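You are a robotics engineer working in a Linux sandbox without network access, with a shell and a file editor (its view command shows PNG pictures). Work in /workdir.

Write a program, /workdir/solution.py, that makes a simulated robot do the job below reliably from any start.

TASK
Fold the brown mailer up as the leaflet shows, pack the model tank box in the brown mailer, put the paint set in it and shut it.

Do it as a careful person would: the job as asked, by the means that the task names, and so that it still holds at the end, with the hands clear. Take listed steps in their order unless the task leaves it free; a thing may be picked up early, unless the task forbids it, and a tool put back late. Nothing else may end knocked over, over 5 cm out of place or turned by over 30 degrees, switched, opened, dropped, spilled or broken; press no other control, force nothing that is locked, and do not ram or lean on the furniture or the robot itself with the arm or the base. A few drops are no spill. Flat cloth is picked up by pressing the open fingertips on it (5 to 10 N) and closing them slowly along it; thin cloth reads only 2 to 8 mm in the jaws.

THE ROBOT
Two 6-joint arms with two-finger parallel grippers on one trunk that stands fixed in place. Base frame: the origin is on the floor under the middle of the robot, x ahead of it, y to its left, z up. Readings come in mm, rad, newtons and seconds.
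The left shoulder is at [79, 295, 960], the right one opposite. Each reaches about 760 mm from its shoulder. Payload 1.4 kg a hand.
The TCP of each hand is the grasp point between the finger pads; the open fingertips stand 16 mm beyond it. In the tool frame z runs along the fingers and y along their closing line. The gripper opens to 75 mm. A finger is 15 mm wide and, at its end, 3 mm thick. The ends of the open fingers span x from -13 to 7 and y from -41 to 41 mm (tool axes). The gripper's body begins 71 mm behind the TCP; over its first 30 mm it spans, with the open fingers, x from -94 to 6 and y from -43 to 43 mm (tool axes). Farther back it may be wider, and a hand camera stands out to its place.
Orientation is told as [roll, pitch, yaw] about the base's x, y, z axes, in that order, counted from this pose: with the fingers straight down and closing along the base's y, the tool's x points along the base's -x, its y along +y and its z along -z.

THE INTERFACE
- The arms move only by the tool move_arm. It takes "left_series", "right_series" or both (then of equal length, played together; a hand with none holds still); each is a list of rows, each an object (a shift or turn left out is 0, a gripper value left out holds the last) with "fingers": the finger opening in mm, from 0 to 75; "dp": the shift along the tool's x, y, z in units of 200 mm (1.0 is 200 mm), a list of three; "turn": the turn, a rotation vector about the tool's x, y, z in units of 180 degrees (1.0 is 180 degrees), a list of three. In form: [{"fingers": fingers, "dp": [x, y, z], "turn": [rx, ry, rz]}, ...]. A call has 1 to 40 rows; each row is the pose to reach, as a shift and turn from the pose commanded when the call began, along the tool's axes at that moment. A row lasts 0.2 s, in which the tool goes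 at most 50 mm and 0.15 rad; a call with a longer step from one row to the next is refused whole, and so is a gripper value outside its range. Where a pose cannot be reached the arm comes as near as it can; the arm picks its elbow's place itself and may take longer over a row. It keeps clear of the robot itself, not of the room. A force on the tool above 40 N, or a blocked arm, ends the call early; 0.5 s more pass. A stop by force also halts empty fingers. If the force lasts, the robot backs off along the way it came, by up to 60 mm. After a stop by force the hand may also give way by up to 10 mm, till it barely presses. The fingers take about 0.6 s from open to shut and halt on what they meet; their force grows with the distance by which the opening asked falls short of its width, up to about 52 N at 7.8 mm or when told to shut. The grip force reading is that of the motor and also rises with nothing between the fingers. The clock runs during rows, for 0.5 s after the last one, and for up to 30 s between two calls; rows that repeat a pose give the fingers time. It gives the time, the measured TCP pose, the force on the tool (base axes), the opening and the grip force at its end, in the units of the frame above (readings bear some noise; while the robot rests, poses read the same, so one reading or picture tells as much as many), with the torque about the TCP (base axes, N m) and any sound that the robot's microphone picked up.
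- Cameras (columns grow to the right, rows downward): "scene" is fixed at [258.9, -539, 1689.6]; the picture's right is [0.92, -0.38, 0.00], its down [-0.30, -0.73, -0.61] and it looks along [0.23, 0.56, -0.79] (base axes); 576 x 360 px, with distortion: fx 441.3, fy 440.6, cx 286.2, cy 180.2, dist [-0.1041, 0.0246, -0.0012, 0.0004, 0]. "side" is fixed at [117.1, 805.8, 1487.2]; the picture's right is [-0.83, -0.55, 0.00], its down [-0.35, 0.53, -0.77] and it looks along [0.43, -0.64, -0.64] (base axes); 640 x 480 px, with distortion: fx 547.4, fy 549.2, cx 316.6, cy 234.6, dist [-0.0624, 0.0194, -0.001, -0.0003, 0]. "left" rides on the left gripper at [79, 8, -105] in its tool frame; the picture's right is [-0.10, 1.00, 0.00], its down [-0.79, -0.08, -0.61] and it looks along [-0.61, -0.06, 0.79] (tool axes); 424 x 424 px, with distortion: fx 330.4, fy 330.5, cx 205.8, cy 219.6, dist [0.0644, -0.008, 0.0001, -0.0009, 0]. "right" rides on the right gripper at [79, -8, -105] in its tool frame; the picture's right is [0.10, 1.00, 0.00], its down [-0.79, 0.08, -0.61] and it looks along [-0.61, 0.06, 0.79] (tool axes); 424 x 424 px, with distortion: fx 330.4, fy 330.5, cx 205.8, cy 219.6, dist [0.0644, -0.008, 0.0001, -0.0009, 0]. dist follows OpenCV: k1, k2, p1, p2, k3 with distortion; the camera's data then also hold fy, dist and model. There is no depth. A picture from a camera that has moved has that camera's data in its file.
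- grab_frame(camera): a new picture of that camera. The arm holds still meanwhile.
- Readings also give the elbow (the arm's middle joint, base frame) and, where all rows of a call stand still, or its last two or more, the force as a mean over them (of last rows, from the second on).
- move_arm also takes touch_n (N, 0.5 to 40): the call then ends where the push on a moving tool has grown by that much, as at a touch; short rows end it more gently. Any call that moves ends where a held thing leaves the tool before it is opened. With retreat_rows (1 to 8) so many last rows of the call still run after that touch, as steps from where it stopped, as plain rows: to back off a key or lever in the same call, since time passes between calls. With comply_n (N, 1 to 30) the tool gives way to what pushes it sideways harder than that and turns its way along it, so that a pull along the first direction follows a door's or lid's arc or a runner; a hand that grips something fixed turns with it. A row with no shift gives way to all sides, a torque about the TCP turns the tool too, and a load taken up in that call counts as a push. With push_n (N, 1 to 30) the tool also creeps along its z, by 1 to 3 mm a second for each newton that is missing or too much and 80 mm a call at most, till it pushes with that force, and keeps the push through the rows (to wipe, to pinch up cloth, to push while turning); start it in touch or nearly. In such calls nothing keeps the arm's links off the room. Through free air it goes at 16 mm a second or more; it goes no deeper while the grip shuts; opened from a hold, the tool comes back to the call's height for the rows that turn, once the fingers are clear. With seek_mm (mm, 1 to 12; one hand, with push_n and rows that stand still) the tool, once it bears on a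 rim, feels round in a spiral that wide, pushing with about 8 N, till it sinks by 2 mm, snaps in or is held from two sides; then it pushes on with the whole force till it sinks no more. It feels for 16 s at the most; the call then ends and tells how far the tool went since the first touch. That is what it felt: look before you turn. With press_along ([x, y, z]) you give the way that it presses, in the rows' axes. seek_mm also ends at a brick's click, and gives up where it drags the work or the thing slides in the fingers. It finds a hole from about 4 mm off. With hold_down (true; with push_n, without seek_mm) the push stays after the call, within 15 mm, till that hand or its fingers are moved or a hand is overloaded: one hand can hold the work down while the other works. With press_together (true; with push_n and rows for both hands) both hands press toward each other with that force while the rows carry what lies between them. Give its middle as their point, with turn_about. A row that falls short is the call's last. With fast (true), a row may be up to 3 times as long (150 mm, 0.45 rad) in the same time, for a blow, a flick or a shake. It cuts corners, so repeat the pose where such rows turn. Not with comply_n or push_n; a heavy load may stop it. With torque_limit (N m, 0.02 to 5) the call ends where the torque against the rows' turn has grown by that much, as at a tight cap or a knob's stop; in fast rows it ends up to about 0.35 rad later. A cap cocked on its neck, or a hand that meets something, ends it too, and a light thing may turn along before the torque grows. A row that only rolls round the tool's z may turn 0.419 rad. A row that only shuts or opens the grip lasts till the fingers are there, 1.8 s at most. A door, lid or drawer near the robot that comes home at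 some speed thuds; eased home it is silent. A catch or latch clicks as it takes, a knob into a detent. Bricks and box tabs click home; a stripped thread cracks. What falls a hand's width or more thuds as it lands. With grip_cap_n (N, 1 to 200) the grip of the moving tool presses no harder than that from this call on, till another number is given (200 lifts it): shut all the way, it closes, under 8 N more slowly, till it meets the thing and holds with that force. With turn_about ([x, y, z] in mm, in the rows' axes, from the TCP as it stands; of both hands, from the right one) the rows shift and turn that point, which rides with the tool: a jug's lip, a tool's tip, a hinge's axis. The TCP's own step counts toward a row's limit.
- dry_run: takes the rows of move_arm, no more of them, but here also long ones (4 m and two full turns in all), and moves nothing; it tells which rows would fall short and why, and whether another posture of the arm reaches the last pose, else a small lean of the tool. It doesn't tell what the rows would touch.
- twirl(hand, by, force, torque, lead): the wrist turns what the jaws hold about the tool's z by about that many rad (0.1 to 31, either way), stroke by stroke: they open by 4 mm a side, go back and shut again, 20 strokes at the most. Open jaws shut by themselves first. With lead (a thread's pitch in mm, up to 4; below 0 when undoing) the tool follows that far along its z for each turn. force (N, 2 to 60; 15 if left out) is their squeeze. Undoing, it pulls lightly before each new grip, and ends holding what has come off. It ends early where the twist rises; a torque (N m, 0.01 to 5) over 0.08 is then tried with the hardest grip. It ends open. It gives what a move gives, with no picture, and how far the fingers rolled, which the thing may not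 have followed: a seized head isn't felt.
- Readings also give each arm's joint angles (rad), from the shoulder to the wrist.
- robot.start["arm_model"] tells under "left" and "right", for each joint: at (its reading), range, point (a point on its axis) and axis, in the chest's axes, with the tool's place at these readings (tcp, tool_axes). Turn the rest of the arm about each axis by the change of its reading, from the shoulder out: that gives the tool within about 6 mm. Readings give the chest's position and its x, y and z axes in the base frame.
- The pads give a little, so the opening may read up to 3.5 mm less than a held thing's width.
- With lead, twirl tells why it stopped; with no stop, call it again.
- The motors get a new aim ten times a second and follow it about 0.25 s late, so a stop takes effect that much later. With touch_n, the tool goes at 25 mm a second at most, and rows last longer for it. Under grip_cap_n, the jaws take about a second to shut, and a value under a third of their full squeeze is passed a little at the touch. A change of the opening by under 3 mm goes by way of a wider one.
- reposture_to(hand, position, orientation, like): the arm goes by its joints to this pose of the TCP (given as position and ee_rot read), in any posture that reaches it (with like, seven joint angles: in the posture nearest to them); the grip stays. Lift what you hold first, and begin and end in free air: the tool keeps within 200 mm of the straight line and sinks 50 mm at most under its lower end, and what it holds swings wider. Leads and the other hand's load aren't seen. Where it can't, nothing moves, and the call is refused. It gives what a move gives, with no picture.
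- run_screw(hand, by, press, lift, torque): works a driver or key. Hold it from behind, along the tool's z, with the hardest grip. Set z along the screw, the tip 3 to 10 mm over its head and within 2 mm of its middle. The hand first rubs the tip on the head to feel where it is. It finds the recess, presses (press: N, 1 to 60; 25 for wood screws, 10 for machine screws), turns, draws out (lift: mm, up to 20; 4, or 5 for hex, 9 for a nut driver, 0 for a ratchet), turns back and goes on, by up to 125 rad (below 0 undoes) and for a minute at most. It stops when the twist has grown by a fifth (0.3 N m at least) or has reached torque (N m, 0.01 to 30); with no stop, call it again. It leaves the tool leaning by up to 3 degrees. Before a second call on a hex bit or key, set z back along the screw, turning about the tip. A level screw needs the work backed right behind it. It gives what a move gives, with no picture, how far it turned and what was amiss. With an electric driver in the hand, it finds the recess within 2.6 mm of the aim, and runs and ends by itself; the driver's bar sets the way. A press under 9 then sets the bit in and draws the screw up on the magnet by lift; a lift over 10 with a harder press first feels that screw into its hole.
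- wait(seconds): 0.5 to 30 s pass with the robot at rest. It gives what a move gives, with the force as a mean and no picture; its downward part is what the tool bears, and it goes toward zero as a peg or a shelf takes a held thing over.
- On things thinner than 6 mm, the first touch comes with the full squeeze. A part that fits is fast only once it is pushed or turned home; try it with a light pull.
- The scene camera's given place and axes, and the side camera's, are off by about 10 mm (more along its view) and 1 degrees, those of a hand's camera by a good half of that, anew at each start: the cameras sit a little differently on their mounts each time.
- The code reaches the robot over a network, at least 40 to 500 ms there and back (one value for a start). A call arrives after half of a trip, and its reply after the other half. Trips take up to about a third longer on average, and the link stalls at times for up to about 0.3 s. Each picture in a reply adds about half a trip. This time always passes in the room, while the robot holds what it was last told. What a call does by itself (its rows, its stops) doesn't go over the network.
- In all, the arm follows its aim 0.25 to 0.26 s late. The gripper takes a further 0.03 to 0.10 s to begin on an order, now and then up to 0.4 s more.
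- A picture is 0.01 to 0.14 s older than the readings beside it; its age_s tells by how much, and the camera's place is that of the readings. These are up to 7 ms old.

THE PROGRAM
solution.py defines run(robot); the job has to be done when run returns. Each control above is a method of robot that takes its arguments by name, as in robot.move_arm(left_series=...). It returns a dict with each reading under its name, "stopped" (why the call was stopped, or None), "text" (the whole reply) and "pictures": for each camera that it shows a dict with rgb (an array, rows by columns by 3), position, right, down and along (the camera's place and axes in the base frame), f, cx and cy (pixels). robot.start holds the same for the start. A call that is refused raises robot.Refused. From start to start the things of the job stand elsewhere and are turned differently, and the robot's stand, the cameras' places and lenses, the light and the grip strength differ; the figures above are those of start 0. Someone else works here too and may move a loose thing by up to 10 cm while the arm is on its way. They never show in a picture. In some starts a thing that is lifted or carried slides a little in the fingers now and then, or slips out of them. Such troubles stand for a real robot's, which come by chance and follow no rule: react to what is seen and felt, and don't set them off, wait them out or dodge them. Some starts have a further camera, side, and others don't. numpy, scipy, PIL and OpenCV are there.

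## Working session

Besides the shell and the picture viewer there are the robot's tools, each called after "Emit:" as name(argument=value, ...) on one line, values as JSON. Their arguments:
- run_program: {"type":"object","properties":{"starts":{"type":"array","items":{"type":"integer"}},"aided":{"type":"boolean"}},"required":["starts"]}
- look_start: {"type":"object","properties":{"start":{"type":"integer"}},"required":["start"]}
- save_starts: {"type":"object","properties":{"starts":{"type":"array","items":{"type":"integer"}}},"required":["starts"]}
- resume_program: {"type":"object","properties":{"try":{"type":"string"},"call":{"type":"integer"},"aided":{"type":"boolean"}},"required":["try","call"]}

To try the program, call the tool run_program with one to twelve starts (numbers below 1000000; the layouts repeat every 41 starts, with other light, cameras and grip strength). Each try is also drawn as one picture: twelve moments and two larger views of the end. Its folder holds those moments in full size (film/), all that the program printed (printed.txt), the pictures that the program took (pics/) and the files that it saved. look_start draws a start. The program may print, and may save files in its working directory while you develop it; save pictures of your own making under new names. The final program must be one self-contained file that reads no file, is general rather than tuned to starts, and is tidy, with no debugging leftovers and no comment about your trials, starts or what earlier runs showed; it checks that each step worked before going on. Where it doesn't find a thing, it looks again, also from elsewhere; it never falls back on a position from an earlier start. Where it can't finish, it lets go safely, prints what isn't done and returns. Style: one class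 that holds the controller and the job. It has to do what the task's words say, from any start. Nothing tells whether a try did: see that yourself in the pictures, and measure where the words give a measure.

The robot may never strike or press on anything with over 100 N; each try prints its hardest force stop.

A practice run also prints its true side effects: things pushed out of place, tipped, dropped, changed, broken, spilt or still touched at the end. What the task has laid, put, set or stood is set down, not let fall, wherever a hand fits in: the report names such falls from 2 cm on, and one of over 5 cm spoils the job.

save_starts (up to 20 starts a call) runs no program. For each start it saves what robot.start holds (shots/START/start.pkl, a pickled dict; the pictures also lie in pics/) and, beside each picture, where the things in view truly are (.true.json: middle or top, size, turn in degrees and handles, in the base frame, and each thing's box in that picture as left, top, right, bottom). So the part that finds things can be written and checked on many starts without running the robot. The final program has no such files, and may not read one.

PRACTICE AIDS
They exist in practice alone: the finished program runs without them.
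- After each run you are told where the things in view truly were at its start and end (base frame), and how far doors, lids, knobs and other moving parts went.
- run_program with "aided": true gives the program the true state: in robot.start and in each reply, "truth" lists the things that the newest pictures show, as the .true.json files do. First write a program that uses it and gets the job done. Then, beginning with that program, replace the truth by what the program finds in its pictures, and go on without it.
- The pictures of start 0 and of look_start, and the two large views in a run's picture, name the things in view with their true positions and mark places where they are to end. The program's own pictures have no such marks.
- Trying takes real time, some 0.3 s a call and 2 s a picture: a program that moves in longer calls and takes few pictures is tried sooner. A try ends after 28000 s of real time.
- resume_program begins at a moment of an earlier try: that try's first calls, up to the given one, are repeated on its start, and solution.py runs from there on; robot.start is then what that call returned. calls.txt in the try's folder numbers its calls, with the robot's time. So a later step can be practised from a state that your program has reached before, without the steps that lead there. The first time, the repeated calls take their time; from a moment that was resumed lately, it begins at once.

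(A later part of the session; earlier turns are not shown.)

```bash
cd /workdir; cat src/c_model.py src/d_find.py src/d_see.py
```

```text
    # ------------------------------------------------------------------ the mailer's model

    @staticmethod
    def cut_panels():
        def panel(name, parent, pivot, across, outline):
            outline = np.array(outline, float)
            normals = unit((np.roll(outline, -1, 0) - outline) @ [[0, -1], [1, 0]])
            return Panel(name, parent, np.r_[pivot, CARD / 2], np.array([across[1], -across[0], 0.0]), outline, normals,
                         (normals * outline).sum(1))

        panels = [panel("base", None, (0, 0), (0, 0), BASE)] + [panel(*row) for row in PANELS[:4]]
        middle = [p.name for p in panels]
        for hand, side in SIDE.items():
            for name, parent, pivot, across, outline in PANELS[4:]:
                flip = np.array([side, 1])
                panels.append(panel(f"{hand} {name}", parent if parent in middle else f"{hand} {parent}",
                                    flip * pivot, flip * across, (flip * outline)[::side]))
        return panels

    def box(self):
        return frame(Rotation.from_euler("xyz", self.state[POSE][:3]).as_matrix(), self.state[POSE][3:])

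    def side(self, hand, pose=None):
        """The mailer's frame with u towards that hand."""
        return (self.box() if pose is None else pose) @ np.diag([SIDE[hand], 1.0, 1.0, 1.0])

    def crease(self, name, towards, poses=None):
        """A frame on the panel's crease that rides with its parent: u along it, the way of `towards`; v across it."""
        panel = self.panels[self.index[name]]
        pose = (self.panel_poses() if poses is None else poses)[self.index[panel.parent]]
        along = panel.axis * np.sign(pose[:3, :3] @ panel.axis @ towards)
        return pose @ frame(np.array([along, np.cross(Z, panel.axis), Z]).T, panel.pivot * (1, 1, 0))

    def fold(self, name):
        return np.degrees(self.state[FOLDS][self.index[name] - 1])

    def panel_poses(self):
        """For each panel, the pose that takes the flat blank's coordinates to the base frame."""
        poses = [self.box()]
        for panel, angle in zip(self.panels[1:], self.state[FOLDS]):
            rotation = cv2.Rodrigues(panel.axis * angle)[0]
            poses.append(poses[self.index[panel.parent]] @ frame(rotation, panel.pivot - rotation @ panel.pivot))
        return np.array(poses)

    def restart(self, where, values, deviations):
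        """Sets part of the state anew, unrelated to all that is known."""
        where = np.arange(len(self.state))[where]
        self.state[where] = values
        self.spread[where, :] = self.spread[:, where] = 0
        self.spread[where, where] = np.square(deviations)

    def expect(self, name, degrees, doubt):
        self.known[self.index[name] - 1] = degrees
        self.restart(FOLDS.start + self.index[name] - 1, np.radians(degrees), np.radians(doubt))

    def place(self, pose, doubt):
        """Takes the mailer to lie on the table about there."""
        yaw = np.arctan2(pose[1, 0], pose[0, 0])
        self.restart(POSE, [0, 0, yaw, pose[0, 3], pose[1, 3], TABLE], [1e-3, 1e-3, doubt / 150, doubt, doubt, 0.1])

    def edge_marks(self):
        """Points along the cut edges and the creases, each with its panel and the direction out of that."""
        marks = []
        for k, panel in enumerate(self.panels[1:], 1):
            corners = panel.outline
            for n, (first, second) in enumerate(zip(corners, np.roll(corners, -1, 0))):
                count = max(1, int(np.linalg.norm(second - first) / 5))
                for part in (np.arange(count) + 0.5) / count:
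                    point, crease = first + part * (second - first), n == len(corners) - 1
                    joined = any(p.parent == panel.name and (p.normals @ (point + 2.5 * panel.normals[n]) < p.limits).all()
                                 for p in self.panels)
                    notch = np.hypot(point[0], point[1] + 112) < 13
                    slot = abs(abs(point[0]) - 88) < 3 and abs(point[1]) < 14 or abs(point[0]) > 215 and abs(point[1]) < 12
                    if (crease or not joined) and not (notch or slot):
                        marks.append((k, self.index[panel.parent] if crease else k, *point, *panel.normals[n],
                                      panel.name.endswith(("top", "inner"))))
        marks = np.array(marks)
        flat, owners, mates = np.zeros((len(marks), 1)), marks[:, 0].astype(int), marks[:, 1].astype(int)
        moved = np.eye(len(self.panels), dtype=bool)
        for k, panel in enumerate(self.panels[1:], 1):
            moved[k] |= moved[self.index[panel.parent]]
        return {"panel": owners, "mate": mates, "point": np.c_[marks[:, 2:4], flat + CARD / 2], "out": np.c_[marks[:, 4:6], flat],
                "crease": owners != mates, "double": marks[:, 6] > 0, "moved": moved[mates, 1:]}

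    # ------------------------------------------------------------------ finding things

    def in_sight(self, shot, pose, points):
        """The points' pixels, and whether they fall inside the picture."""
        pixels, size = self.project(shot, pose, points), np.array(shot["red"].shape[::-1])
        ahead = unit(points - pose[:3, 3]) @ pose[:3, 2] > 0.7
        return pixels, ahead & (np.abs(pixels - size / 2) < size / 2 - 2).all(-1)

    def plan(self, shot, image, height=0.0):
        """The image laid out on the cells of the table's plane; zero where the camera does not see."""
        pixels, seen = self.in_sight(shot, self.camera_pose(shot)[0], CELLS + height * Z)
        return self.sample(image.astype(np.float32), pixels) * seen

    def search(self, shots, within=None):
        """Tries the mailer's shadow, as each camera would cast it on the table, at every place and turn, or near ones only."""
        plans = [np.pad(self.plan(shot, shot["card"] * 1.0 - shot["table"]), 70) for shot in shots]
        eyes = [self.camera_pose(shot)[0][:3, 3] for shot in shots]
        best, middle = (-np.inf, None), self.box()[:3, 3]
        allowed = (np.abs(CELLS - middle) < within if within else np.abs(CELLS - (430, 0, TABLE)) < (230, 330, 1)).all(-1)
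        corners = [carry(inverse(self.box()) @ pose, np.c_[panel.outline, np.full(len(panel.outline), CARD)])
                   for panel, pose in zip(self.panels, self.panel_poses())]
        for yaw in np.degrees(self.state[POSE][2]) + (np.arange(-15, 16, 3) if within else np.arange(-180, 180, 3)):
            scores = 0
            for plan, eye in zip(plans, eyes):
                shadow = np.zeros((141, 141), np.float32)
                for points in corners:
                    rays = carry(frame(turn(Z, yaw), middle), points) - eye
                    cast = eye + rays * (TABLE - eye[2]) / np.minimum(rays[:, 2:], -30) - middle
                    cv2.fillPoly(shadow, [np.round(16 * (cast[:, 1::-1] / CELL + 70)).astype(np.int32)], 1.0, shift=4)
                scores = scores + cv2.matchTemplate(plan, 2 * shadow - cv2.dilate(shadow, np.ones((9, 9))), cv2.TM_CCORR)
            cell = np.unravel_index(np.where(allowed, scores, -np.inf).argmax(), scores.shape)
            if scores[cell] > best[0]:
                best = (scores[cell], frame(turn(Z, yaw), CELLS[cell]))
        return best[1]

    def table_edge(self, shots):
        """Where the bright table top begins, coming from the robot."""
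        rise = 0
        for shot in shots:
            top, seen = (self.plan(shot, image) for image in (shot["table"], np.ones(shot["red"].shape)))
            rise = rise + (top * np.roll(top, -2, 0) * np.roll(top, -6, 0) * np.roll(seen - top, 2, 0)).sum(1)
        ahead = CELLS[:, 0, 0]
        return ahead[np.where((ahead > 120) & (ahead < 420), gaussian_filter1d(rise, 1.5), -1).argmax()] - CELL / 2

    @staticmethod
    def coloured(shot, name):
        red, green, blue = shot["colour"].transpose(2, 0, 1) + 6
        if name == TANK:
            return (green > 1.08 * red) & (green > 1.1 * blue)
        return (red > 1.4 * green) & (red - blue < 1.2 * (red - green))

    def fit_block(self, shot, name, start, free):
        """Moves the thing's block, in the free directions, until it spans its colour's patch; gives its pose and misfit."""
        camera, size = self.camera_pose(shot)[0], SIZE[name]
        block = np.array([(u, v, z) for u in (-0.5, 0.5) for v in (-0.5, 0.5) for z in (0, 1)]) * size
        around = [(*(0.85 * size[0] * np.array(polar(a))), size[2] / 2) for a in range(0, 360, 30)]
        window = cv2.fillPoly(np.zeros(shot["red"].shape, np.uint8),
                              [self.project(shot, camera, carry(start, around)).astype(np.int32)], 1)
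        _, labels, stats, _ = cv2.connectedComponentsWithStats(window * self.coloured(shot, name))
        areas = stats[:, cv2.CC_STAT_AREA] * (np.arange(len(stats)) > 0)
        if areas.max() < 20:
            return start, np.inf
        ways = np.array(polar(np.arange(0, 360, 10)))
        extent = (np.argwhere(areas[labels] > 0.03 * areas.max())[:, ::-1] @ ways).max(0)

        def pose(x):
            return start @ screw(x[:-1] @ np.diag([0.02] * 3 + [1] * 3)[free])

        def misfit(x):
            spans = (self.project(shot, camera, carry(pose(x), block)) @ ways).max(0)
            return np.r_[spans + x[-1] - extent, 3 * x[-1], 0.03 * x[:-1]]

        found = least_squares(misfit, np.zeros(len(free) + 1), loss="soft_l1")
        scale = np.linalg.norm(start[:3, 3] - camera[:3, 3]) / shot["focal"][0]
        return pose(found.x), scale * np.sqrt(np.mean(found.fun[:len(extent)] ** 2))

    def see_thing(self, shot, name, height=0.0):
        """The thing's pose, if it lies flat at that height, and the misfit in mm, which is infinite if it is not in view."""
        size = SIZE[name]
        plan = self.plan(shot, self.coloured(shot, name), height + size[2])
        plan *= (np.abs(CELLS[..., :2] - (self.edge + 270, self.lane + 110)) < (290, 500)).all(-1)
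        share = cv2.GaussianBlur(plan, (0, 0), 35 / CELL)
        if share.max() < 0.04:
            return None, np.inf
        guess = CELLS[np.unravel_index(share.argmax(), share.shape)] + height * Z
        return min((self.fit_block(shot, name, frame(turn(Z, yaw), guess), [2, 3, 4])
                    for yaw in (0, 45, 90, 135)), key=lambda found: found[1])

    # ------------------------------------------------------------------ seeing

    def snap(self, camera):
        return self.prepare(camera, self.robot.grab_frame(camera=camera)["pictures"][camera])

    def prepare(self, camera, picture):
        axes = Rotation.from_matrix(np.array([picture[key] for key in ("right", "down", "along")]).T).as_matrix()
        shot = {"camera": camera, "pose": frame(axes, picture["position"]), "rgb": picture["rgb"],
                "focal": np.array([picture["f"], picture.get("fy", picture["f"])]),
                "centre": np.array([picture["cx"], picture["cy"]]), "dist": np.array(picture.get("dist", np.zeros(5)))}
        if camera in HANDS:
            shot.update(joints=self.read_joints(camera), opening=self.opening[camera],
                        pose=inverse(self.read_pose(camera)) @ shot["pose"])
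        colour = gaussian_filter(picture["rgb"].astype(np.float32), (0.7, 0.7, 0))
        pale = (np.ptp(colour, axis=2) < 0.3 * colour.max(2)) & (colour[..., 2] > 0.7 * np.percentile(colour[..., 2], 98))
        pale &= colour.max(2) < 250
        if pale.mean() > 0.03:
            self.white[camera] = unit(np.median(colour[pale], axis=0)) * 3 ** 0.5
        shot["colour"] = colour = colour / self.white.get(camera, 1.0)
        red, green, blue = colour.transpose(2, 0, 1)
        card = (red - blue > 0.28 * red) & (green > 0.6 * red) & (red > 30)
        share = (red - blue) / (red + 8) * (green > 0.55 * red) * (green < red)
        level = np.median(share[card]) if card.any() else 0.45
        dark = 0.55 * np.median(red[card]) if card.any() else 70
        shot.update(red=red, card=card, tint=np.clip(share / level, 0, 1), dark=dark,
                    table=(np.ptp(colour, axis=2) < 0.2 * red) & (green > 1.15 * dark))
        return shot

    def camera_pose(self, shot):
        """The camera's true pose, and how each of its unknowns would move it (turn, shift at the origin)."""
        camera, twists = shot["camera"], np.zeros((len(self.state), 6))
        pose = shot["pose"]
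        if camera in HANDS:
            tool, axes, points = self.true_chain(camera, shot["joints"])
            twists[ZERO[camera]] = np.c_[axes, np.cross(points, axes)]
            pose = tool @ pose
        for where in (MOUNT[camera], WOBBLE):
            pose = pose @ screw(self.state[where])
            axes = pose[:3, :3].T
            twists[where] = np.block([[axes, np.cross(pose[:3, 3], axes)], [np.zeros((3, 3)), axes]])
        return pose, twists

    @staticmethod
    def project(shot, pose, points):
        local = carry(inverse(pose), points)
        x, y = (local[..., k] / np.maximum(local[..., 2], 1.0) for k in (0, 1))
        k1, k2, p1, p2, _ = shot["dist"]
        r2 = np.minimum(x * x + y * y, 1.5)
        radial = 1 + k1 * r2 + k2 * r2 * r2
        return np.stack([x * radial + 2 * p1 * x * y + p2 * (r2 + 2 * x * x),
                         y * radial + 2 * p2 * x * y + p1 * (r2 + 2 * y * y)], -1) * shot["focal"] + shot["centre"]

    @staticmethod
    def sample(image, pixels):
        return map_coordinates(image, [pixels[..., 1], pixels[..., 0]], order=1, mode="nearest")

    def learn_fingertips(self, shot):
        """Finds the two open fingertips in a hand's picture, which tells where its camera sits."""
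        where, level = MOUNT[shot["camera"]], np.median(shot["red"][shot["card"]]) if shot["card"].any() else 150
        tips = np.array([(6.0, side * (shot["opening"] / 2 + 1.4), 14.0) for side in (-1, 1)])

        def pixels(mount):
            return self.project(shot, shot["pose"] @ screw(mount), tips)

        for k, guess in enumerate(pixels(self.state[where])):
            left, top = np.maximum(guess.astype(int) - (35, 40), 0)
            window = cv2.resize(shot["red"][top:top + 90, left:left + 70], None, fx=4, fy=4, interpolation=cv2.INTER_CUBIC)
            finger = np.percentile(window[-60:], 10)
            dark = cv2.morphologyEx((window < (finger + level) / 2).astype(np.uint8), cv2.MORPH_OPEN, np.ones((7, 7)))
            labels = cv2.connectedComponents(dark)[1]
            rows, columns = np.nonzero((labels == np.bincount(labels[-1], dark[-1]).argmax()) & (dark > 0))
            if len(rows) < 2000 or rows.min() < 8 or np.ptp(columns[rows < rows.min() + 28]) > 50:
                continue
            seen = np.array([columns[rows < rows.min() + 8].mean() - 1.5, rows.min() - 2]) / 4 + (left, top)
            now = pixels(self.state[where])[k]
            slope = np.zeros((2, len(self.state)))
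            slope[:, where] = np.array([(pixels(self.state[where] + d)[k] - now) / 1e-4 for d in 1e-4 * np.eye(6)]).T
            doubt = slope @ self.spread @ slope.T + 0.7 ** 2 * np.eye(2)
            if (seen - now) @ np.linalg.solve(doubt, seen - now) < 20:
                gain = self.spread @ slope.T @ np.linalg.inv(doubt)
                self.state += gain @ (seen - now)
                self.spread -= gain @ slope @ self.spread

    def card_hits(self, eye, points, poses):
        """For each panel and point, how far along the line from the eye the panel is met (1 at the point), or inf."""
        parts = []
        for panel, pose in zip(self.panels, poses):
            start, ends = (eye - pose[:3, 3]) @ pose[:3, :3], (points - pose[:3, 3]) @ pose[:3, :3]
            part = (CARD / 2 - start[2]) / (ends[:, 2] - start[2] + 1e-9)
            hits = start[:2] + part[:, None] * (ends[:, :2] - start[:2])
            parts.append(np.where((part > 0) & ((hits @ panel.normals.T - panel.limits).max(1) < 0), part, np.inf))
        return np.array(parts)

    def edges_in_view(self, shot, among=True):
        """The marks that the picture should show: their numbers, kinds, places on their panels, pixels and normals."""
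        camera, poses, marks = self.camera_pose(shot)[0], self.panel_poses(), self.marks
        numbers = np.nonzero(np.ones(len(marks["panel"]), bool) & among)[0]
        owners, mates, crease = (marks[key][numbers] for key in ("panel", "mate", "crease"))
        own, mate, eye = poses[owners], poses[mates], camera[:3, 3]
        points = np.einsum("nij,nj->ni", own[:, :3, :3], marks["point"][numbers]) + own[:, :3, 3]
        out, onward = (np.einsum("nij,nj->ni", pose[:, :3, :3], marks["out"][numbers]) for pose in (own, mate))
        rays, along = unit(points - eye), np.cross(own[:, :3, 2], out)
        across = unit(np.cross(along, rays))
        across *= np.where(dot(across, out) < 0, -1, 1)[:, None]
        face, other = (pose[:, :3, 2] * -np.sign(dot(pose[:, :3, 2], rays))[:, None] for pose in (own, mate))
        flat = crease & (dot(out, onward) > 0.9)
        inner = crease & (dot(across, onward) > 0)
        rim = np.where(crease, 1, np.abs(dot(face, across)))[:, None] * across
        lying = ~crease & (points[:, 2] < TABLE + 2 * CARD) & (face[:, 2] > 0.9)
        points = points + CARD / 2 * np.select([inner[:, None], lying[:, None]], [unit(face + other), face], rim)
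        hits = self.card_hits(eye, points, poses)
        hits[owners, np.arange(len(numbers))] = hits[mates, np.arange(len(numbers))] = np.inf
        distance = np.linalg.norm(points - eye, axis=1)
        beside = points + across * (1 + 4 * distance / shot["focal"][0])[:, None]
        kinds = np.where(flat, GROOVE, np.where(self.card_hits(eye, beside, poses).min(0) < np.inf, STEP, OUTLINE))
        pixels, size = self.project(shot, camera, points), np.array(shot["red"].shape[::-1])
        tangents = self.project(shot, camera, points + along) - pixels
        normals = unit(tangents @ [[0, -1], [1, 0]])
        normals *= np.sign(dot(self.project(shot, camera, points + across) - pixels, normals))[:, None]
        seen = (hits.min(0) > 1 - 1 / distance) & (rays @ camera[:3, 2] > 0.3) & (np.abs(pixels - size / 2) < size / 2 - 8).all(1)
        seen &= ~(flat & marks["double"][numbers]) & (np.abs(dot(along, rays)) < 0.95)
        local = np.einsum("nji,nj->ni", own[:, :3, :3], points - own[:, :3, 3])
        return Edges(*(column[seen] for column in (numbers, kinds, local, pixels, normals)))

    def edge_strength(self, shot, edges, reach):
        """Steps across each edge, how much the picture looks like such an edge there, and whether it speaks against it."""
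        steps, size = np.arange(-reach - 8, reach + 8.01, 0.5), np.array(shot["red"].shape[::-1])
        lines = edges.pixels[:, None] + edges.normals[:, None] * steps[:, None]
        sideways = (edges.normals @ [[0, -1], [1, 0]])[:, None]
        red, tint = (np.mean([self.sample(shot[key], lines + d * sideways) for d in (-2.5, 0, 2.5)], axis=0)
                     for key in ("red", "tint"))
        light = np.log(red + 4)
        outline = -2 * gaussian_filter1d(tint, 1.5, order=1, axis=1) / 0.12
        outline *= (np.roll(tint, 7, 1) > 0.6) & (np.roll(tint, -9, 1) < 0.4) & (np.roll(red, -12, 1) > shot["dark"])
        card = (np.roll(tint, 9, 1) > 0.5) & (np.roll(tint, -9, 1) > 0.5)
        step = 2 * np.abs(gaussian_filter1d(light, 2, order=1, axis=1)) / 0.04 * card
        groove = 150 * gaussian_filter1d(light, 4, order=2, axis=1) * card / 0.1
        strength = np.select([edges.kinds[:, None] == OUTLINE, edges.kinds[:, None] == STEP], [outline, step], groove)
        inside = (np.abs(lines - size / 2) < size / 2 - 3).all(-1)
        covered = (np.minimum(np.roll(red, 7, 1), np.roll(red, -7, 1)) < shot["dark"]) & ~card
        wrong = (np.roll(tint, 7, 1) < 0.3) & (np.roll(red, 7, 1) > shot["dark"])
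        kept = np.abs(steps) <= reach
        strength *= np.roll(inside, -12, 1) & np.roll(inside, 9, 1)
        return steps[kept], strength[:, kept], np.where(wrong, 1.5, np.where(covered, 0, 0.5))[:, len(steps) // 2]

    def support(self, shot, among=True):
        """How well the picture bears out these marks."""
        edges = self.edges_in_view(shot, among)
        if not len(edges.numbers):
            return 0.0
        steps, strength, against = self.edge_strength(shot, edges, 2.5)
        gain = (np.minimum(strength, 1.5) * (1 - (steps / 4) ** 2)).max(1) - against
        return float(gain[edges.kinds != GROOVE].sum())

    def edge_errors(self, shot, edges):
        """How far the marks lie from their edges (pixels), and how that changes with the state."""
        (pose, twists), poses = self.camera_pose(shot), self.panel_poses()
        own = poses[self.marks["panel"][edges.numbers]]
        points = np.einsum("nij,nj->ni", own[:, :3, :3], edges.points) + own[:, :3, 3]
        pixels = self.project(shot, pose, points)
        slopes = np.stack([dot(self.project(shot, pose, points + 0.01 * axis) - pixels, edges.normals) / 0.01 for axis in np.eye(3)], 1)
        axes = np.array([poses[0][:3, 0], poses[0][:3, 1], Z])
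        twists = -twists
        twists[POSE] = np.block([[axes, np.cross(poses[0][:3, 3], axes)], [np.zeros((3, 3)), np.eye(3)]])
        for k, (panel, link) in enumerate(zip(self.panels[1:], poses[1:]), FOLDS.start):
            axis = link[:3, :3] @ panel.axis
            twists[k] = np.r_[axis, np.cross(carry(link, panel.pivot), axis)]
        jacobian = np.c_[np.cross(points, slopes), slopes] @ twists.T
        jacobian[:, FOLDS] *= self.marks["moved"][edges.numbers]
        return dot(pixels - edges.pixels, edges.normals), jacobian

    def find_edges(self, shot, reach, among):
        """Looks across each mark in view for its edge; only outlines are trusted from far off."""
        edges = self.edges_in_view(shot, among)
        steps, strength, _ = self.edge_strength(shot, edges, reach)
        best = (np.minimum(strength, 2 + 0.1 * strength) * (1 - 0.4 * np.abs(steps) / reach)).argmax(1).clip(1, len(steps) - 2)
        before, peak, after = (strength[np.arange(len(best)), best + k] for k in (-1, 0, 1))
        offsets = steps[best] + 0.5 * np.clip(0.5 * (before - after) / np.minimum(before - 2 * peak + after, -1e-9), -1, 1)
        found = (peak > 0.7) & (np.abs(offsets) < reach - 0.3) & ((edges.kinds == OUTLINE) | (reach <= 6))
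        edges = edges._replace(pixels=edges.pixels + edges.normals * offsets[:, None])
        return Edges(*(column[found] for column in edges))

    def draw_in(self, shot, prior, reaches, among=True):
        """Draws the state towards the edges in the picture; gives what is then known of it."""
        knowledge = np.linalg.inv(self.spread)
        for reach in reaches:
            edges = self.find_edges(shot, reach, among)
            scale = np.maximum(np.where(edges.kinds == STEP, 1.8, 0.9), reach / 4)
            for _ in range(3):
                errors, jacobian = self.edge_errors(shot, edges)
                weights = 1 / (scale ** 2 + errors ** 2)
                curvature = knowledge + jacobian.T @ (jacobian * weights[:, None])
                self.state -= np.linalg.solve(curvature, jacobian.T @ (errors * weights) + knowledge @ (self.state - prior))
        return curvature

    def scan(self, shot, course):
        """Tries the folds at each stage of the course that they may have taken, and keeps the likeliest."""
        numbers = np.array([self.index[name] - 1 for name in course])
        where, stages = FOLDS.start + numbers, np.radians(list(course.values())).T
        riding, expected = self.marks["moved"][:, numbers].any(1), self.state[where]
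        step = 0.04 if riding.sum() < 100 else 0.025
        tried = np.vstack([np.linspace(a, b, int(np.abs(b - a).max() / step) + 2) for a, b in zip(stages, stages[1:])])
        scores = []
        for angles in tried:
            self.state[where] = angles
            scores.append(self.support(shot, riding) - 2 * np.abs(angles - expected).max())
        self.restart(where, tried[np.argmax(scores)], 0.07)

    def fit(self, shot, reaches, courses=(), start=None):
        """Brings the model into line with the picture; gives the share of its outline that the picture bears out."""
        self.restart(WOBBLE, 0, [0.004] * 3 + [0.9] * 3)
        prior, unsure = self.state.copy(), [self.index[name] - 1 for course in courses for name in course]
        if start is not None:
            self.state[POSE] += (0, 0, rotvec(start[:3, :3] @ self.box()[:3, :3].T)[2], *(start - self.box())[:3, 3])
        self.draw_in(shot, prior, reaches, ~self.marks["moved"][:, unsure].any(1))
        for course in courses:
            self.scan(shot, course)
        prior[FOLDS][unsure] = self.state[FOLDS][unsure]
        self.spread = np.linalg.inv(self.draw_in(shot, prior, (6, 4, 3)))
        return self.support(shot) / ((self.edges_in_view(shot).kinds != GROOVE).sum() + 20)
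```

```bash
cd /workdir; cat src/e_job.py
```

```text
    # ------------------------------------------------------------------ small moves

    @staticmethod
    def tilted(yaw, pitch, roll=0, swing=0):
        """Tool axes: fingers down and the camera `yaw` degrees from +u; the wrist then leant to +u, to -v, swung about z."""
        return turn(Z, swing) @ turn(U, roll) @ turn(V, pitch) @ turn(Z, yaw) @ np.diag([1.0, -1.0, -1.0])

    @staticmethod
    def flap(along, radius, degrees, outside=0.0):
        """A point of a panel folded that far, in its crease's frame, and the way that folds it further."""
        c, s = polar(degrees)
        return np.array([along, radius * c + outside * s, CARD / 2 + radius * s - outside * c]), np.array([0, -s, c])

    def supposing(self, **folds):
        """The panels' poses if these creases stood at these angles."""
        kept = self.state.copy()
        for name, degrees in folds.items():
            self.state[FOLDS.start + self.index[name.replace("_", " ")] - 1] = np.radians(degrees)
        poses, self.state = self.panel_poses(), kept
        return poses

    def outside(self, hand, name, u, v, depth, folds, base=None):
        """A point off the panel's outer face (u, v as on the blank, u towards the hand) and its inward normal."""
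        pose = inverse(self.side(hand) if base is None else base) @ self.supposing(**folds)[self.index[name]]
        return carry(pose, (SIDE[hand] * u, v, -depth)), pose[:3, 2]

    def mark_room(self, edge):
        """Notes the table's front edge, and keeps the arms off the leaflet, which leans at the back beside the blank."""
        beside = self.box()[1, 3]
        self.edge, self.lane = edge, np.clip(beside, -105, 90)
        foot = frame(turn(V, 36), (edge + 305, beside + 400, TABLE))
        self.obstacles = [(foot @ frame(position=(50, 0, 165)), (50, 290, 165))]

    def site(self, yaw, nearest, margin, rightward=0):
        """A place for the mailer, no nearer to the robot than `nearest` and `margin` behind the table's edge."""
        lane = self.lane - rightward
        return frame(turn(Z, yaw + 0.04 * lane), (max(nearest, self.edge + margin), lane, TABLE))

    def park(self, *hands):
        self.travel(**{hand: Spot(frame(turn(Z, SIDE[hand] * 60) @ DOWN, (300, -SIDE[hand] * 300, 940)), 75, np.zeros(6))
                       for hand in hands})

    def hold_down(self, hand, u, v, pitch, opening, swing=0):
        """Pins the card to the table with both open fingertips."""
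        base, rotation = self.side(hand), self.tilted(0, pitch, 0, swing)
        self.travel(**{hand: self.spot(base, (u, v, 25), rotation, opening, POINT)})
        self.land(hand, self.spot(base, (u, v, CARD), rotation, opening, POINT, -11 * Z))

    def ease(self, hand, spots, clear_of=slice(2, 3)):
        """Above zero if the hand reaches all these spots and keeps clear there (of the room, or of what else gaps tells)."""
        found = [self.solve(hand, spot.pose) for spot in spots]
        clear = min(self.gaps(hand, joints, spots[0].opening)[clear_of].min() for joints, _ in found)
        return min(min(margin for _, margin in found) - 0.15, (clear - 8) / 80, 0.2)

    def check_grip(self, hand, what, cap=200):
        """Gives the fingers time to shut on a single layer of card, and shuts them anew if they hold it too weakly."""
        for _ in range(3):
            if self.reading[hand + "_opening"] < 6:
                if self.reading[hand + "_grip_force"] > min(cap, 40) * 0.6:
                    break
                self.grip(hand, 8, cap)
            self.grip(hand, 0, cap, rest=3)
        if not 0.8 < self.reading[hand + "_opening"] < 6:
            raise Trouble(f"the {hand} hand missed {what}")

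    def lift_off(self, hand, rise=30):
        self.leave(hand, self.here(hand, rise * Z))

    def drag(self, target):
        """Slides and turns the blank to the target under the fingertips of both hands, set far apart."""
        now = self.box()
        spin = np.degrees(rotvec(target[:3, :3] @ now[:3, :3].T))[2]
        poses = [frame(turn(Z, part * spin) @ now[:3, :3], now[:3, 3] + part * (target - now)[:3, 3]) for part in np.linspace(0, 1, 5)]
        spans = [way * np.array(span) for span in ((119, 0, 0), (109, 80, 0), (0, 90, 0), (-109, 80, 0)) for way in (1, -1)]
        span = min(spans, key=lambda span: (poses[2][:3, :3] @ unit(span))[1])
        places = {hand: np.array([carry(pose, SIDE[hand] * span + CARD * Z) for pose in poses]) for hand in HANDS}
        pulls = {hand: 3.8 * np.gradient(places[hand], axis=0) for hand in HANDS}
        pulls = {hand: pull / np.maximum(np.linalg.norm(pull, axis=1, keepdims=True) / 3.8, 2) for hand, pull in pulls.items()}

        def spot(hand, k, swing, rise=0, push=(0, 0, 0)):
            base = self.side(hand, frame(turn(Z, SIDE[hand] * -swing - 90), places[hand][k]))
            return self.spot(base, rise * Z, self.tilted(0, 28), 30, POINT, base[:3, :3].T @ push)

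        swings = {hand: max((0, 20, 40, 60), key=lambda swing: self.ease(hand, [spot(hand, k, swing) for k in (0, 4)]))
                  for hand in HANDS}
        self.travel(**{hand: spot(hand, 0, swings[hand], 22) for hand in HANDS})
        for hand in HANDS:
            places[hand] += Z * self.land(hand, spot(hand, 0, swings[hand], push=-8 * Z))
        stages = range(5)
        for _ in range(2):
            self.move(pace=12, rest=1, **{hand: [spot(hand, k, swings[hand], 0, pulls[hand][k] - 8 * Z) for k in stages] for hand in HANDS})
            misses = {hand: (carry(self.tool(hand), POINT) - places[hand][4]) * (1, 1, 0) for hand in HANDS}
            if max(map(np.linalg.norm, misses.values())) < 5:
                break
            stages, pulls = [4], {hand: pulls[hand] - 0.12 * misses[hand] for hand in HANDS}
        self.move(pace=15, **{hand: [self.here(hand)] * 2 + [self.here(hand, 30 * Z)] for hand in HANDS})
        self.place(target, 10)

    # ------------------------------------------------------------------ the long walls

    def pry_front(self, hand):
        """One fingertip pins the base behind the crease, the other presses on the front wall's edge and rolls it up."""
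        crease, point, span = self.crease("front", SIDE[hand] * -V), np.array([35, -8, CARD]), WALL + 8
        pitch = 10 if self.fold("front") < 8 else 35

        def spot(roll, opening, gap, press=12, rise=0):
            return self.spot(crease, point + rise * Z, self.tilted(0, pitch, roll), opening, near_pad(gap), -press * Z)

        self.travel(**{hand: spot(-3, 75, 75, 0, 20 + self.fold("front") / 2)})
        self.settle(hand)
        point[2] += self.land(hand, spot(-3, 75, 75))
        self.move(cap=13, rest=3, **{hand: spot(-3, span - 22, span - 2)})
        gap = self.reading[hand + "_opening"]
        roll = max([26] + [roll for roll in range(28, 42, 2) if self.solve(hand, spot(roll, 75, gap).pose)[1] > 0.24])
        self.move(**{hand: spot(roll, span - 22, gap)})
        self.move(rest=2, cap=200, **{hand: spot(roll - 6, 75, gap, 0)})
        self.move(pace=15, **{hand: spot(10, 75, span, 0, 35)})
        self.expect("front", self.fold("front") + 6, 5)

    def swing_front(self, hand, target):
        """The far pad swings the front wall up by its edge; the hand grips it, slides the blank home and bends it far in."""
        crease, start = self.crease("front", SIDE[hand] * -V), self.fold("front")
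        shallow = min(14, self.flap(0, WALL, start, 1.5)[0][2] - 7)

        def at_edge(degrees, force=0, squeeze=0, shift=(0, 0, 0)):
            point, onward = self.flap(38, WALL, degrees, 1.5)
            depth = np.interp(degrees, (40, 70), (shallow, 30)) * np.r_[0, polar(78)]
            return self.spot(crease, point - depth + shift, self.tilted(0, 35, -12), 45, far_pad(45),
                             force * onward + squeeze * np.cross(U, onward))

        def gripping(degrees, gap=3, opening=0, push=(0, 0, 0), radius=30):
            point = self.flap(38, radius, degrees, 1.5)[0]
            return self.spot(crease, point, self.tilted(0, 35, degrees - 90), opening, far_pad(gap), push)

        self.hold_down(OTHER[hand], 45, 4, 38, 62)
        self.travel(**{hand: at_edge(start, shift=(0, 10, 22))})
        self.move(pace=10, **{hand: at_edge(start, shift=(0, 7, 0))})
        self.settle(hand)
        self.move(rest=2, **{hand: at_edge(start, squeeze=3)})
        self.move(pace=8, **{hand: [at_edge(a, 3.5 * min(1, (a - start) / 25), np.interp(a, (35, 60), (3, 0)))
                                    for a in np.linspace(start, 70, 7)]})
        self.move(pace=8, rest=3, **{hand: [gripping(78, 25, 25, -3 * V), gripping(78, 10, 10, -2 * V), gripping(78)]})
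        self.check_grip(hand, "the front wall")
        self.lift_off(OTHER[hand])
        self.park(OTHER[hand])
        self.move(pace=10, **{hand: gripping(96)})
        self.place(target, 8)
        crease = self.crease("front", SIDE[hand] * -V)
        self.move(pace=15, **{hand: gripping(96)})
        bends = [gripping(degrees, push=-5 * Z) for degrees in (105, 115, 121, 127, 133)]
        self.move(pace=10, rest=1, **{hand: [spot for spot in bends if self.solve(hand, spot.pose)[1] > 0.14]})
        self.move(pace=10, **{hand: [gripping(degrees, push=-2 * Z) for degrees in (110, 92)]})
        self.grip(hand, 36, rest=2)
        self.move(**{hand: gripping(92, 3, 36, radius=85)})
        self.expect("front", 66, 8)

    def take_wing(self):
        """The left hand tips the blank up by its front wall, and the right one takes the lid's wing between its fingers."""
        crease = self.crease("right wing", -U)

        def under(v, z, gap=45, opening=45):
            return self.spot(crease, (-12, v, z), self.tilted(0, 20, WING - 90), opening, far_pad(gap))

        self.travel(right=under(72, 28))
        self.move(pace=10, right=under(66, 5), left=self.on_front("left", rise=1, roll=6))
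        self.settle("right")
        self.move(pace=6, right=[under(46, 5), under(38, 7), under(29, 11)])
        self.move(pace=6, left=self.on_front("left", press=7))
        self.move(pace=8, cap=14, rest=5, right=[under(28, 14, 20, 20), under(29, 15, 3, 0)])
        self.check_grip("right", "the lid's wing", 14)
        self.expect("right wing", WING, 8)

    def lift_back(self):
        """The right hand lifts the lid by its wing until the back wall's crease has given."""
        def holding(back, lid, force, wing=WING):
            poses = self.supposing(back=back, lid=lid)
            spot = self.spot(self.crease("right wing", -U - Z, poses), self.flap(-12, 33, wing, 1.5)[0],
                             self.tilted(0, 20 - 0.66 * back, wing - 90), 0, far_pad(3))
            return spot._replace(wrench=np.r_[force * poses[self.index["back"]][:3, 2], 0, 0, 0])

        self.hold_down("left", 68, -8, 39, 52, -12)
        self.move(pace=15, right=[holding(back, min(back / 3, 8), min(1.6, back / 20)) for back in np.linspace(8, 84, 9)])
        self.move(pace=15, right=[holding(82, 8, 1.4, 5), holding(80, 8, 1.2, -18), holding(70, 5, 1, 3), holding(46, 0, 0, 16)])
        self.grip("right", 30, cap=200, rest=2)
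        self.move(right=Spot(self.here("right").pose @ frame(position=-45 * Z), 30, np.zeros(6)))
        self.lift_off("left")
        self.expect("back", 42, 10)
        self.expect("right wing", 0, 6)

    def behind_lid(self, degrees, radius=111, pitch=62, force=0, inward=0, along=62, gap=0):
        """The right hand's shut fingers at the outer face of the back wall or the lid, pushing it on and towards its crease."""
        point, onward = self.flap(along, radius, degrees, 2 + gap + 12 * max(0, polar(degrees)[0]))
        return self.spot(self.crease("back", -V), point, self.tilted(-90, pitch), 0, (7, 0, 15),
                         force * onward + inward * np.cross(U, onward))

    def press_back(self, force):
        """Pushes the back wall over and presses it far down, so that it springs back to nearly upright."""
        start = self.fold("back")
        self.hold_down("left", 165, 0, 41, 75)
        beside = self.behind_lid(start, 128, 72, along=155, gap=14)
        self.travel(right=beside._replace(pose=frame(position=30 * Z) @ beside.pose))
        self.move(pace=15, right=[beside, self.behind_lid(start, 128, 72, along=70, gap=14)])
        self.move(pace=12, right=[self.behind_lid(*row) for row in np.linspace((start, 128, 72, 0, 0, 70), (100, 114, 64, 2.3, 1.5, 64), 6)])
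        down = [(116, 110, 58, 2.6, 1.5), (130, 100, 50, 3, 1.5), (138, 80, 42, 3.8, 2.5), (144, 60, 35, 7, 3.5), (150, 52, 35, 13, 4.5)]
        self.move(pace=10, right=[self.behind_lid(*row) for row in down])
        for extra in (-6, -3, 0):
            self.move(pace=10, rest=1, right=self.behind_lid(154, 51, 35, force + extra, 0.34 * (force + extra)))
        up = [(146, 52, 35, 6, 2), (138, 55, 38, 2.5, 1), (125, 58, 45, 1.5), (110, 66, 54, 0.8), (95, 72, 62), (80, 75, 62),
              (80, 85, 62, 0, 0, 150, 10)]
        self.move(pace=12, right=[self.behind_lid(*row) for row in up])
        self.lift_off("left")
        self.expect("back", 86, 6)
        for hand in HANDS:
            self.expect(f"{hand} back ear", -20, 10)

    def nudge_back(self):
        """Brings the back wall as far forward as its crease will keep it."""
        start = self.fold("back")
        self.travel(right=self.behind_lid(start, along=150, gap=16))
        self.move(pace=15, right=[self.behind_lid(start, gap=16)] + [self.behind_lid(b, force=0.5) for b in (85, 101)]
                  + [self.behind_lid(84, gap=10), self.behind_lid(84, along=150, gap=12)])
        self.expect("back", 86, 3)

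    def on_front(self, hand, gap=3, opening=0, press=0, rise=0, roll=0):
        """The hand astride the front wall; with a roll, the mailer is tipped up about that hand's side."""
        base = self.side(hand) @ frame(position=88 * U) @ frame(turn(V, roll), (0, 0, rise)) @ frame(position=-88 * U)
        point = (38, -49.5 + min(4, gap - 3), CARD if self.fold(hand + " outer") < 45 else 26)
        return self.spot(base, point, self.tilted(0, 38), opening, far_pad(gap), -press * Z)

    def hold_front(self, hand):
        """Stands the front wall upright between the fingers, which from then on hold the whole mailer."""
        self.travel(**{hand: self.on_front(hand, 52, 52, rise=75)})
        self.move(pace=15, **{hand: self.on_front(hand, 52, 52, rise=15)})
        self.settle(hand)
        press = 6 if self.fold(hand + " outer") < 45 else 0
        self.move(pace=8, rest=1, **{hand: self.on_front(hand, 52, 52, rise=-press / 2)})
        self.move(pace=4, cap=200, rest=3, **{hand: [self.on_front(hand, gap, gap, press) for gap in (52, 40, 30, 20, 12)]
                                              + [self.on_front(hand, press=press)]})
        self.check_grip(hand, "the front wall")
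        self.expect("front", 90, 2)

    def carry_to(self, hand, target):
        """The hand that holds the front wall slides the mailer to the target."""
        self.move(**{hand: self.on_front(hand, rise=3)})
        self.place(target, 5)
        self.move(pace=15, **{hand: self.on_front(hand, rise=3)})
        self.settle(hand)
        self.set_down(hand)

    def set_down(self, hand):
        """The hand that holds the front wall presses the mailer on the table."""
        self.move(pace=8, rest=1, **{hand: self.on_front(hand, rise=-4)})
        self.move(rest=1, **{hand: self.on_front(hand, press=6)})

    def drop_front(self, hand):
        self.leave(hand)
        self.grip(hand, 24, rest=2)
        self.lift_off(hand, 80)
        self.expect("front", 87 if self.fold("right outer") > 78 else 66, 4)

    # ------------------------------------------------------------------ the sides

    def stroke_ear(self, hand, wall, tilt, end):
        """The shut fingers stroke the ear round, low down, and go back the way they came."""
        base, name = self.side(hand), f"{hand} {wall} ear"
        start, rest = self.fold(name), 0.53 * end

        def spot(degrees, force=0, gap=0, shift=(0, 0, 0)):
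            point, onward = self.outside(hand, name, np.interp(degrees, (20, 60), (126, 124)), 65 if wall == "back" else -65,
                                         gap + 2 + 3 * abs(polar(degrees)[1]), {name: degrees})
            return self.spot(base, np.r_[point[:2], 16.5] + shift, self.tilted(*tilt), 0, (3, 0, 15), force * onward * (1, 1, 0))

        self.travel(**{hand: spot(start, gap=14, shift=(30, 0, 20))})
        self.move(pace=12, **{hand: spot(start, gap=14)})
        self.settle(hand)
        self.move(pace=10, rest=1, **{hand: [spot(degrees, np.interp(degrees - start, (0, 20, 190), (0, 1, 1.8)))
                                             for degrees in np.linspace(start, end, int((end - start) / 18) + 2)]})
        back = [spot(degrees, force) for degrees, force in np.linspace((end - 15, 0.8), (rest - 12, 0), 4)]
        self.move(pace=12, **{hand: back + [spot(rest - 20, 0, 5, (25, 0, 20))]})
        self.expect(name, rest, 10)

    def roll_side(self, hand):
        """Sweeps the side flap up and over the ears, then pinches it and draws it down until its tab clicks."""
        crease, holder = self.crease(hand + " outer", -U), OTHER[hand]
        held = inverse(self.tool(holder)) @ self.box()

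        def spot(point, axis=90, gap=0, opening=None, push=(0, 0, 0)):
            return self.spot(crease, point, self.tilted(0, 25, axis - 90), gap if opening is None else opening,
                             (2, gap / 2 + 2, 15.3), push)

        def flap(outer, top, inner, radius):
            folds = {hand + " outer": outer, hand + " top": top, hand + " inner": inner}
            return self.outside(hand, hand + " inner", 156 + radius, -10, 0, folds, crease)

        def curled(outer, gap=0, shift=(0, 0, 0)):
            point, onward = self.flap(10, 46, outer, 1.5 + gap)
            return self.spot(crease, point + shift, self.tilted(0, 25, -33), 70, (2, -35, 15.3), (gap == 0) * 1.5 * onward)

        start = self.fold(hand + " outer")
        if start > 30:
            self.travel(**{hand: curled(start, 10, (0, 25, 38))})
            self.move(pace=12, **{hand: [curled(start, 10)] + [curled(outer) for outer in np.linspace(start, 89, 4)]})
        else:
            self.travel(**{hand: spot((10, 142, 30), 40)})
            self.move(pace=10, **{hand: spot((10, 140, 7), 40), holder: self.on_front(holder, rise=2, roll=4)})
            self.settle(hand)
            self.move(pace=8, **{hand: spot((10, 116, 7), 40)})
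            self.set_down(holder)
            self.place(self.tool(holder) @ held, 3)
            crease, sweep = self.crease(hand + " outer", -U), []
            for folds in ((15, 6, 6), (40, 10, 10), (65, 14, 14), (86, 20, 20), (88, 40, 38), (88, 55, 45)):
                point, onward = flap(*folds, 42)
                if sum(folds) < 53:
                    point = flap(*folds, 60)[0] - 20 * np.r_[0, polar(53)]
                sweep.append(spot(point, np.clip(sum(folds) - 30, 40, 90), 70 * (sum(folds) > 160), push=0.7 * onward))
            self.move(pace=15, **{hand: sweep})
        down = [flap(90, 90, inner, radius)[0] for inner, radius in ((30, 45), (45, 48), (57, 52), (65, 55))]
        self.move(pace=10, rest=1, **{hand: [spot(point, gap=min(70, 1 - point[1])) for point in down]})
        self.move(pace=4, rest=5, cap=200, **{hand: [spot((10, -22, 10), gap=23), spot((10, -10, 10), gap=9, opening=0)]})
        self.grip(hand, 0, cap=8, rest=2)
        self.move(pace=3, rest=2, **{hand: [spot((10, -10, 5), gap=9, opening=0, push=-force * Z) for force in (4, 8, 11)]})
        self.leave(hand)
        self.grip(hand, 28, cap=200, rest=2)
        self.lift_off(hand, 85)
        for name, degrees in (("outer", 90), ("top", 80), ("inner", 98), ("front ear", 90), ("back ear", 90)):
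            self.expect(f"{hand} {name}", degrees, 5)

    def seat_side(self, hand, pitch):
        """Presses the rolled side's top strip level, with the fingers' flat ends if the hand has room to stand upright."""
        base, rotation, at = self.side(hand), self.tilted(0, pitch, 14 * (pitch < 10)), (6 * (pitch > 10), 0, 15.3)
        self.travel(**{hand: self.spot(base, (84, -8, 82), rotation, 0, at)})
        self.settle(hand)
        self.land(hand, self.spot(base, (84, -8, 64), rotation, 0, at, -14 * Z))
        self.lift_off(hand)
```

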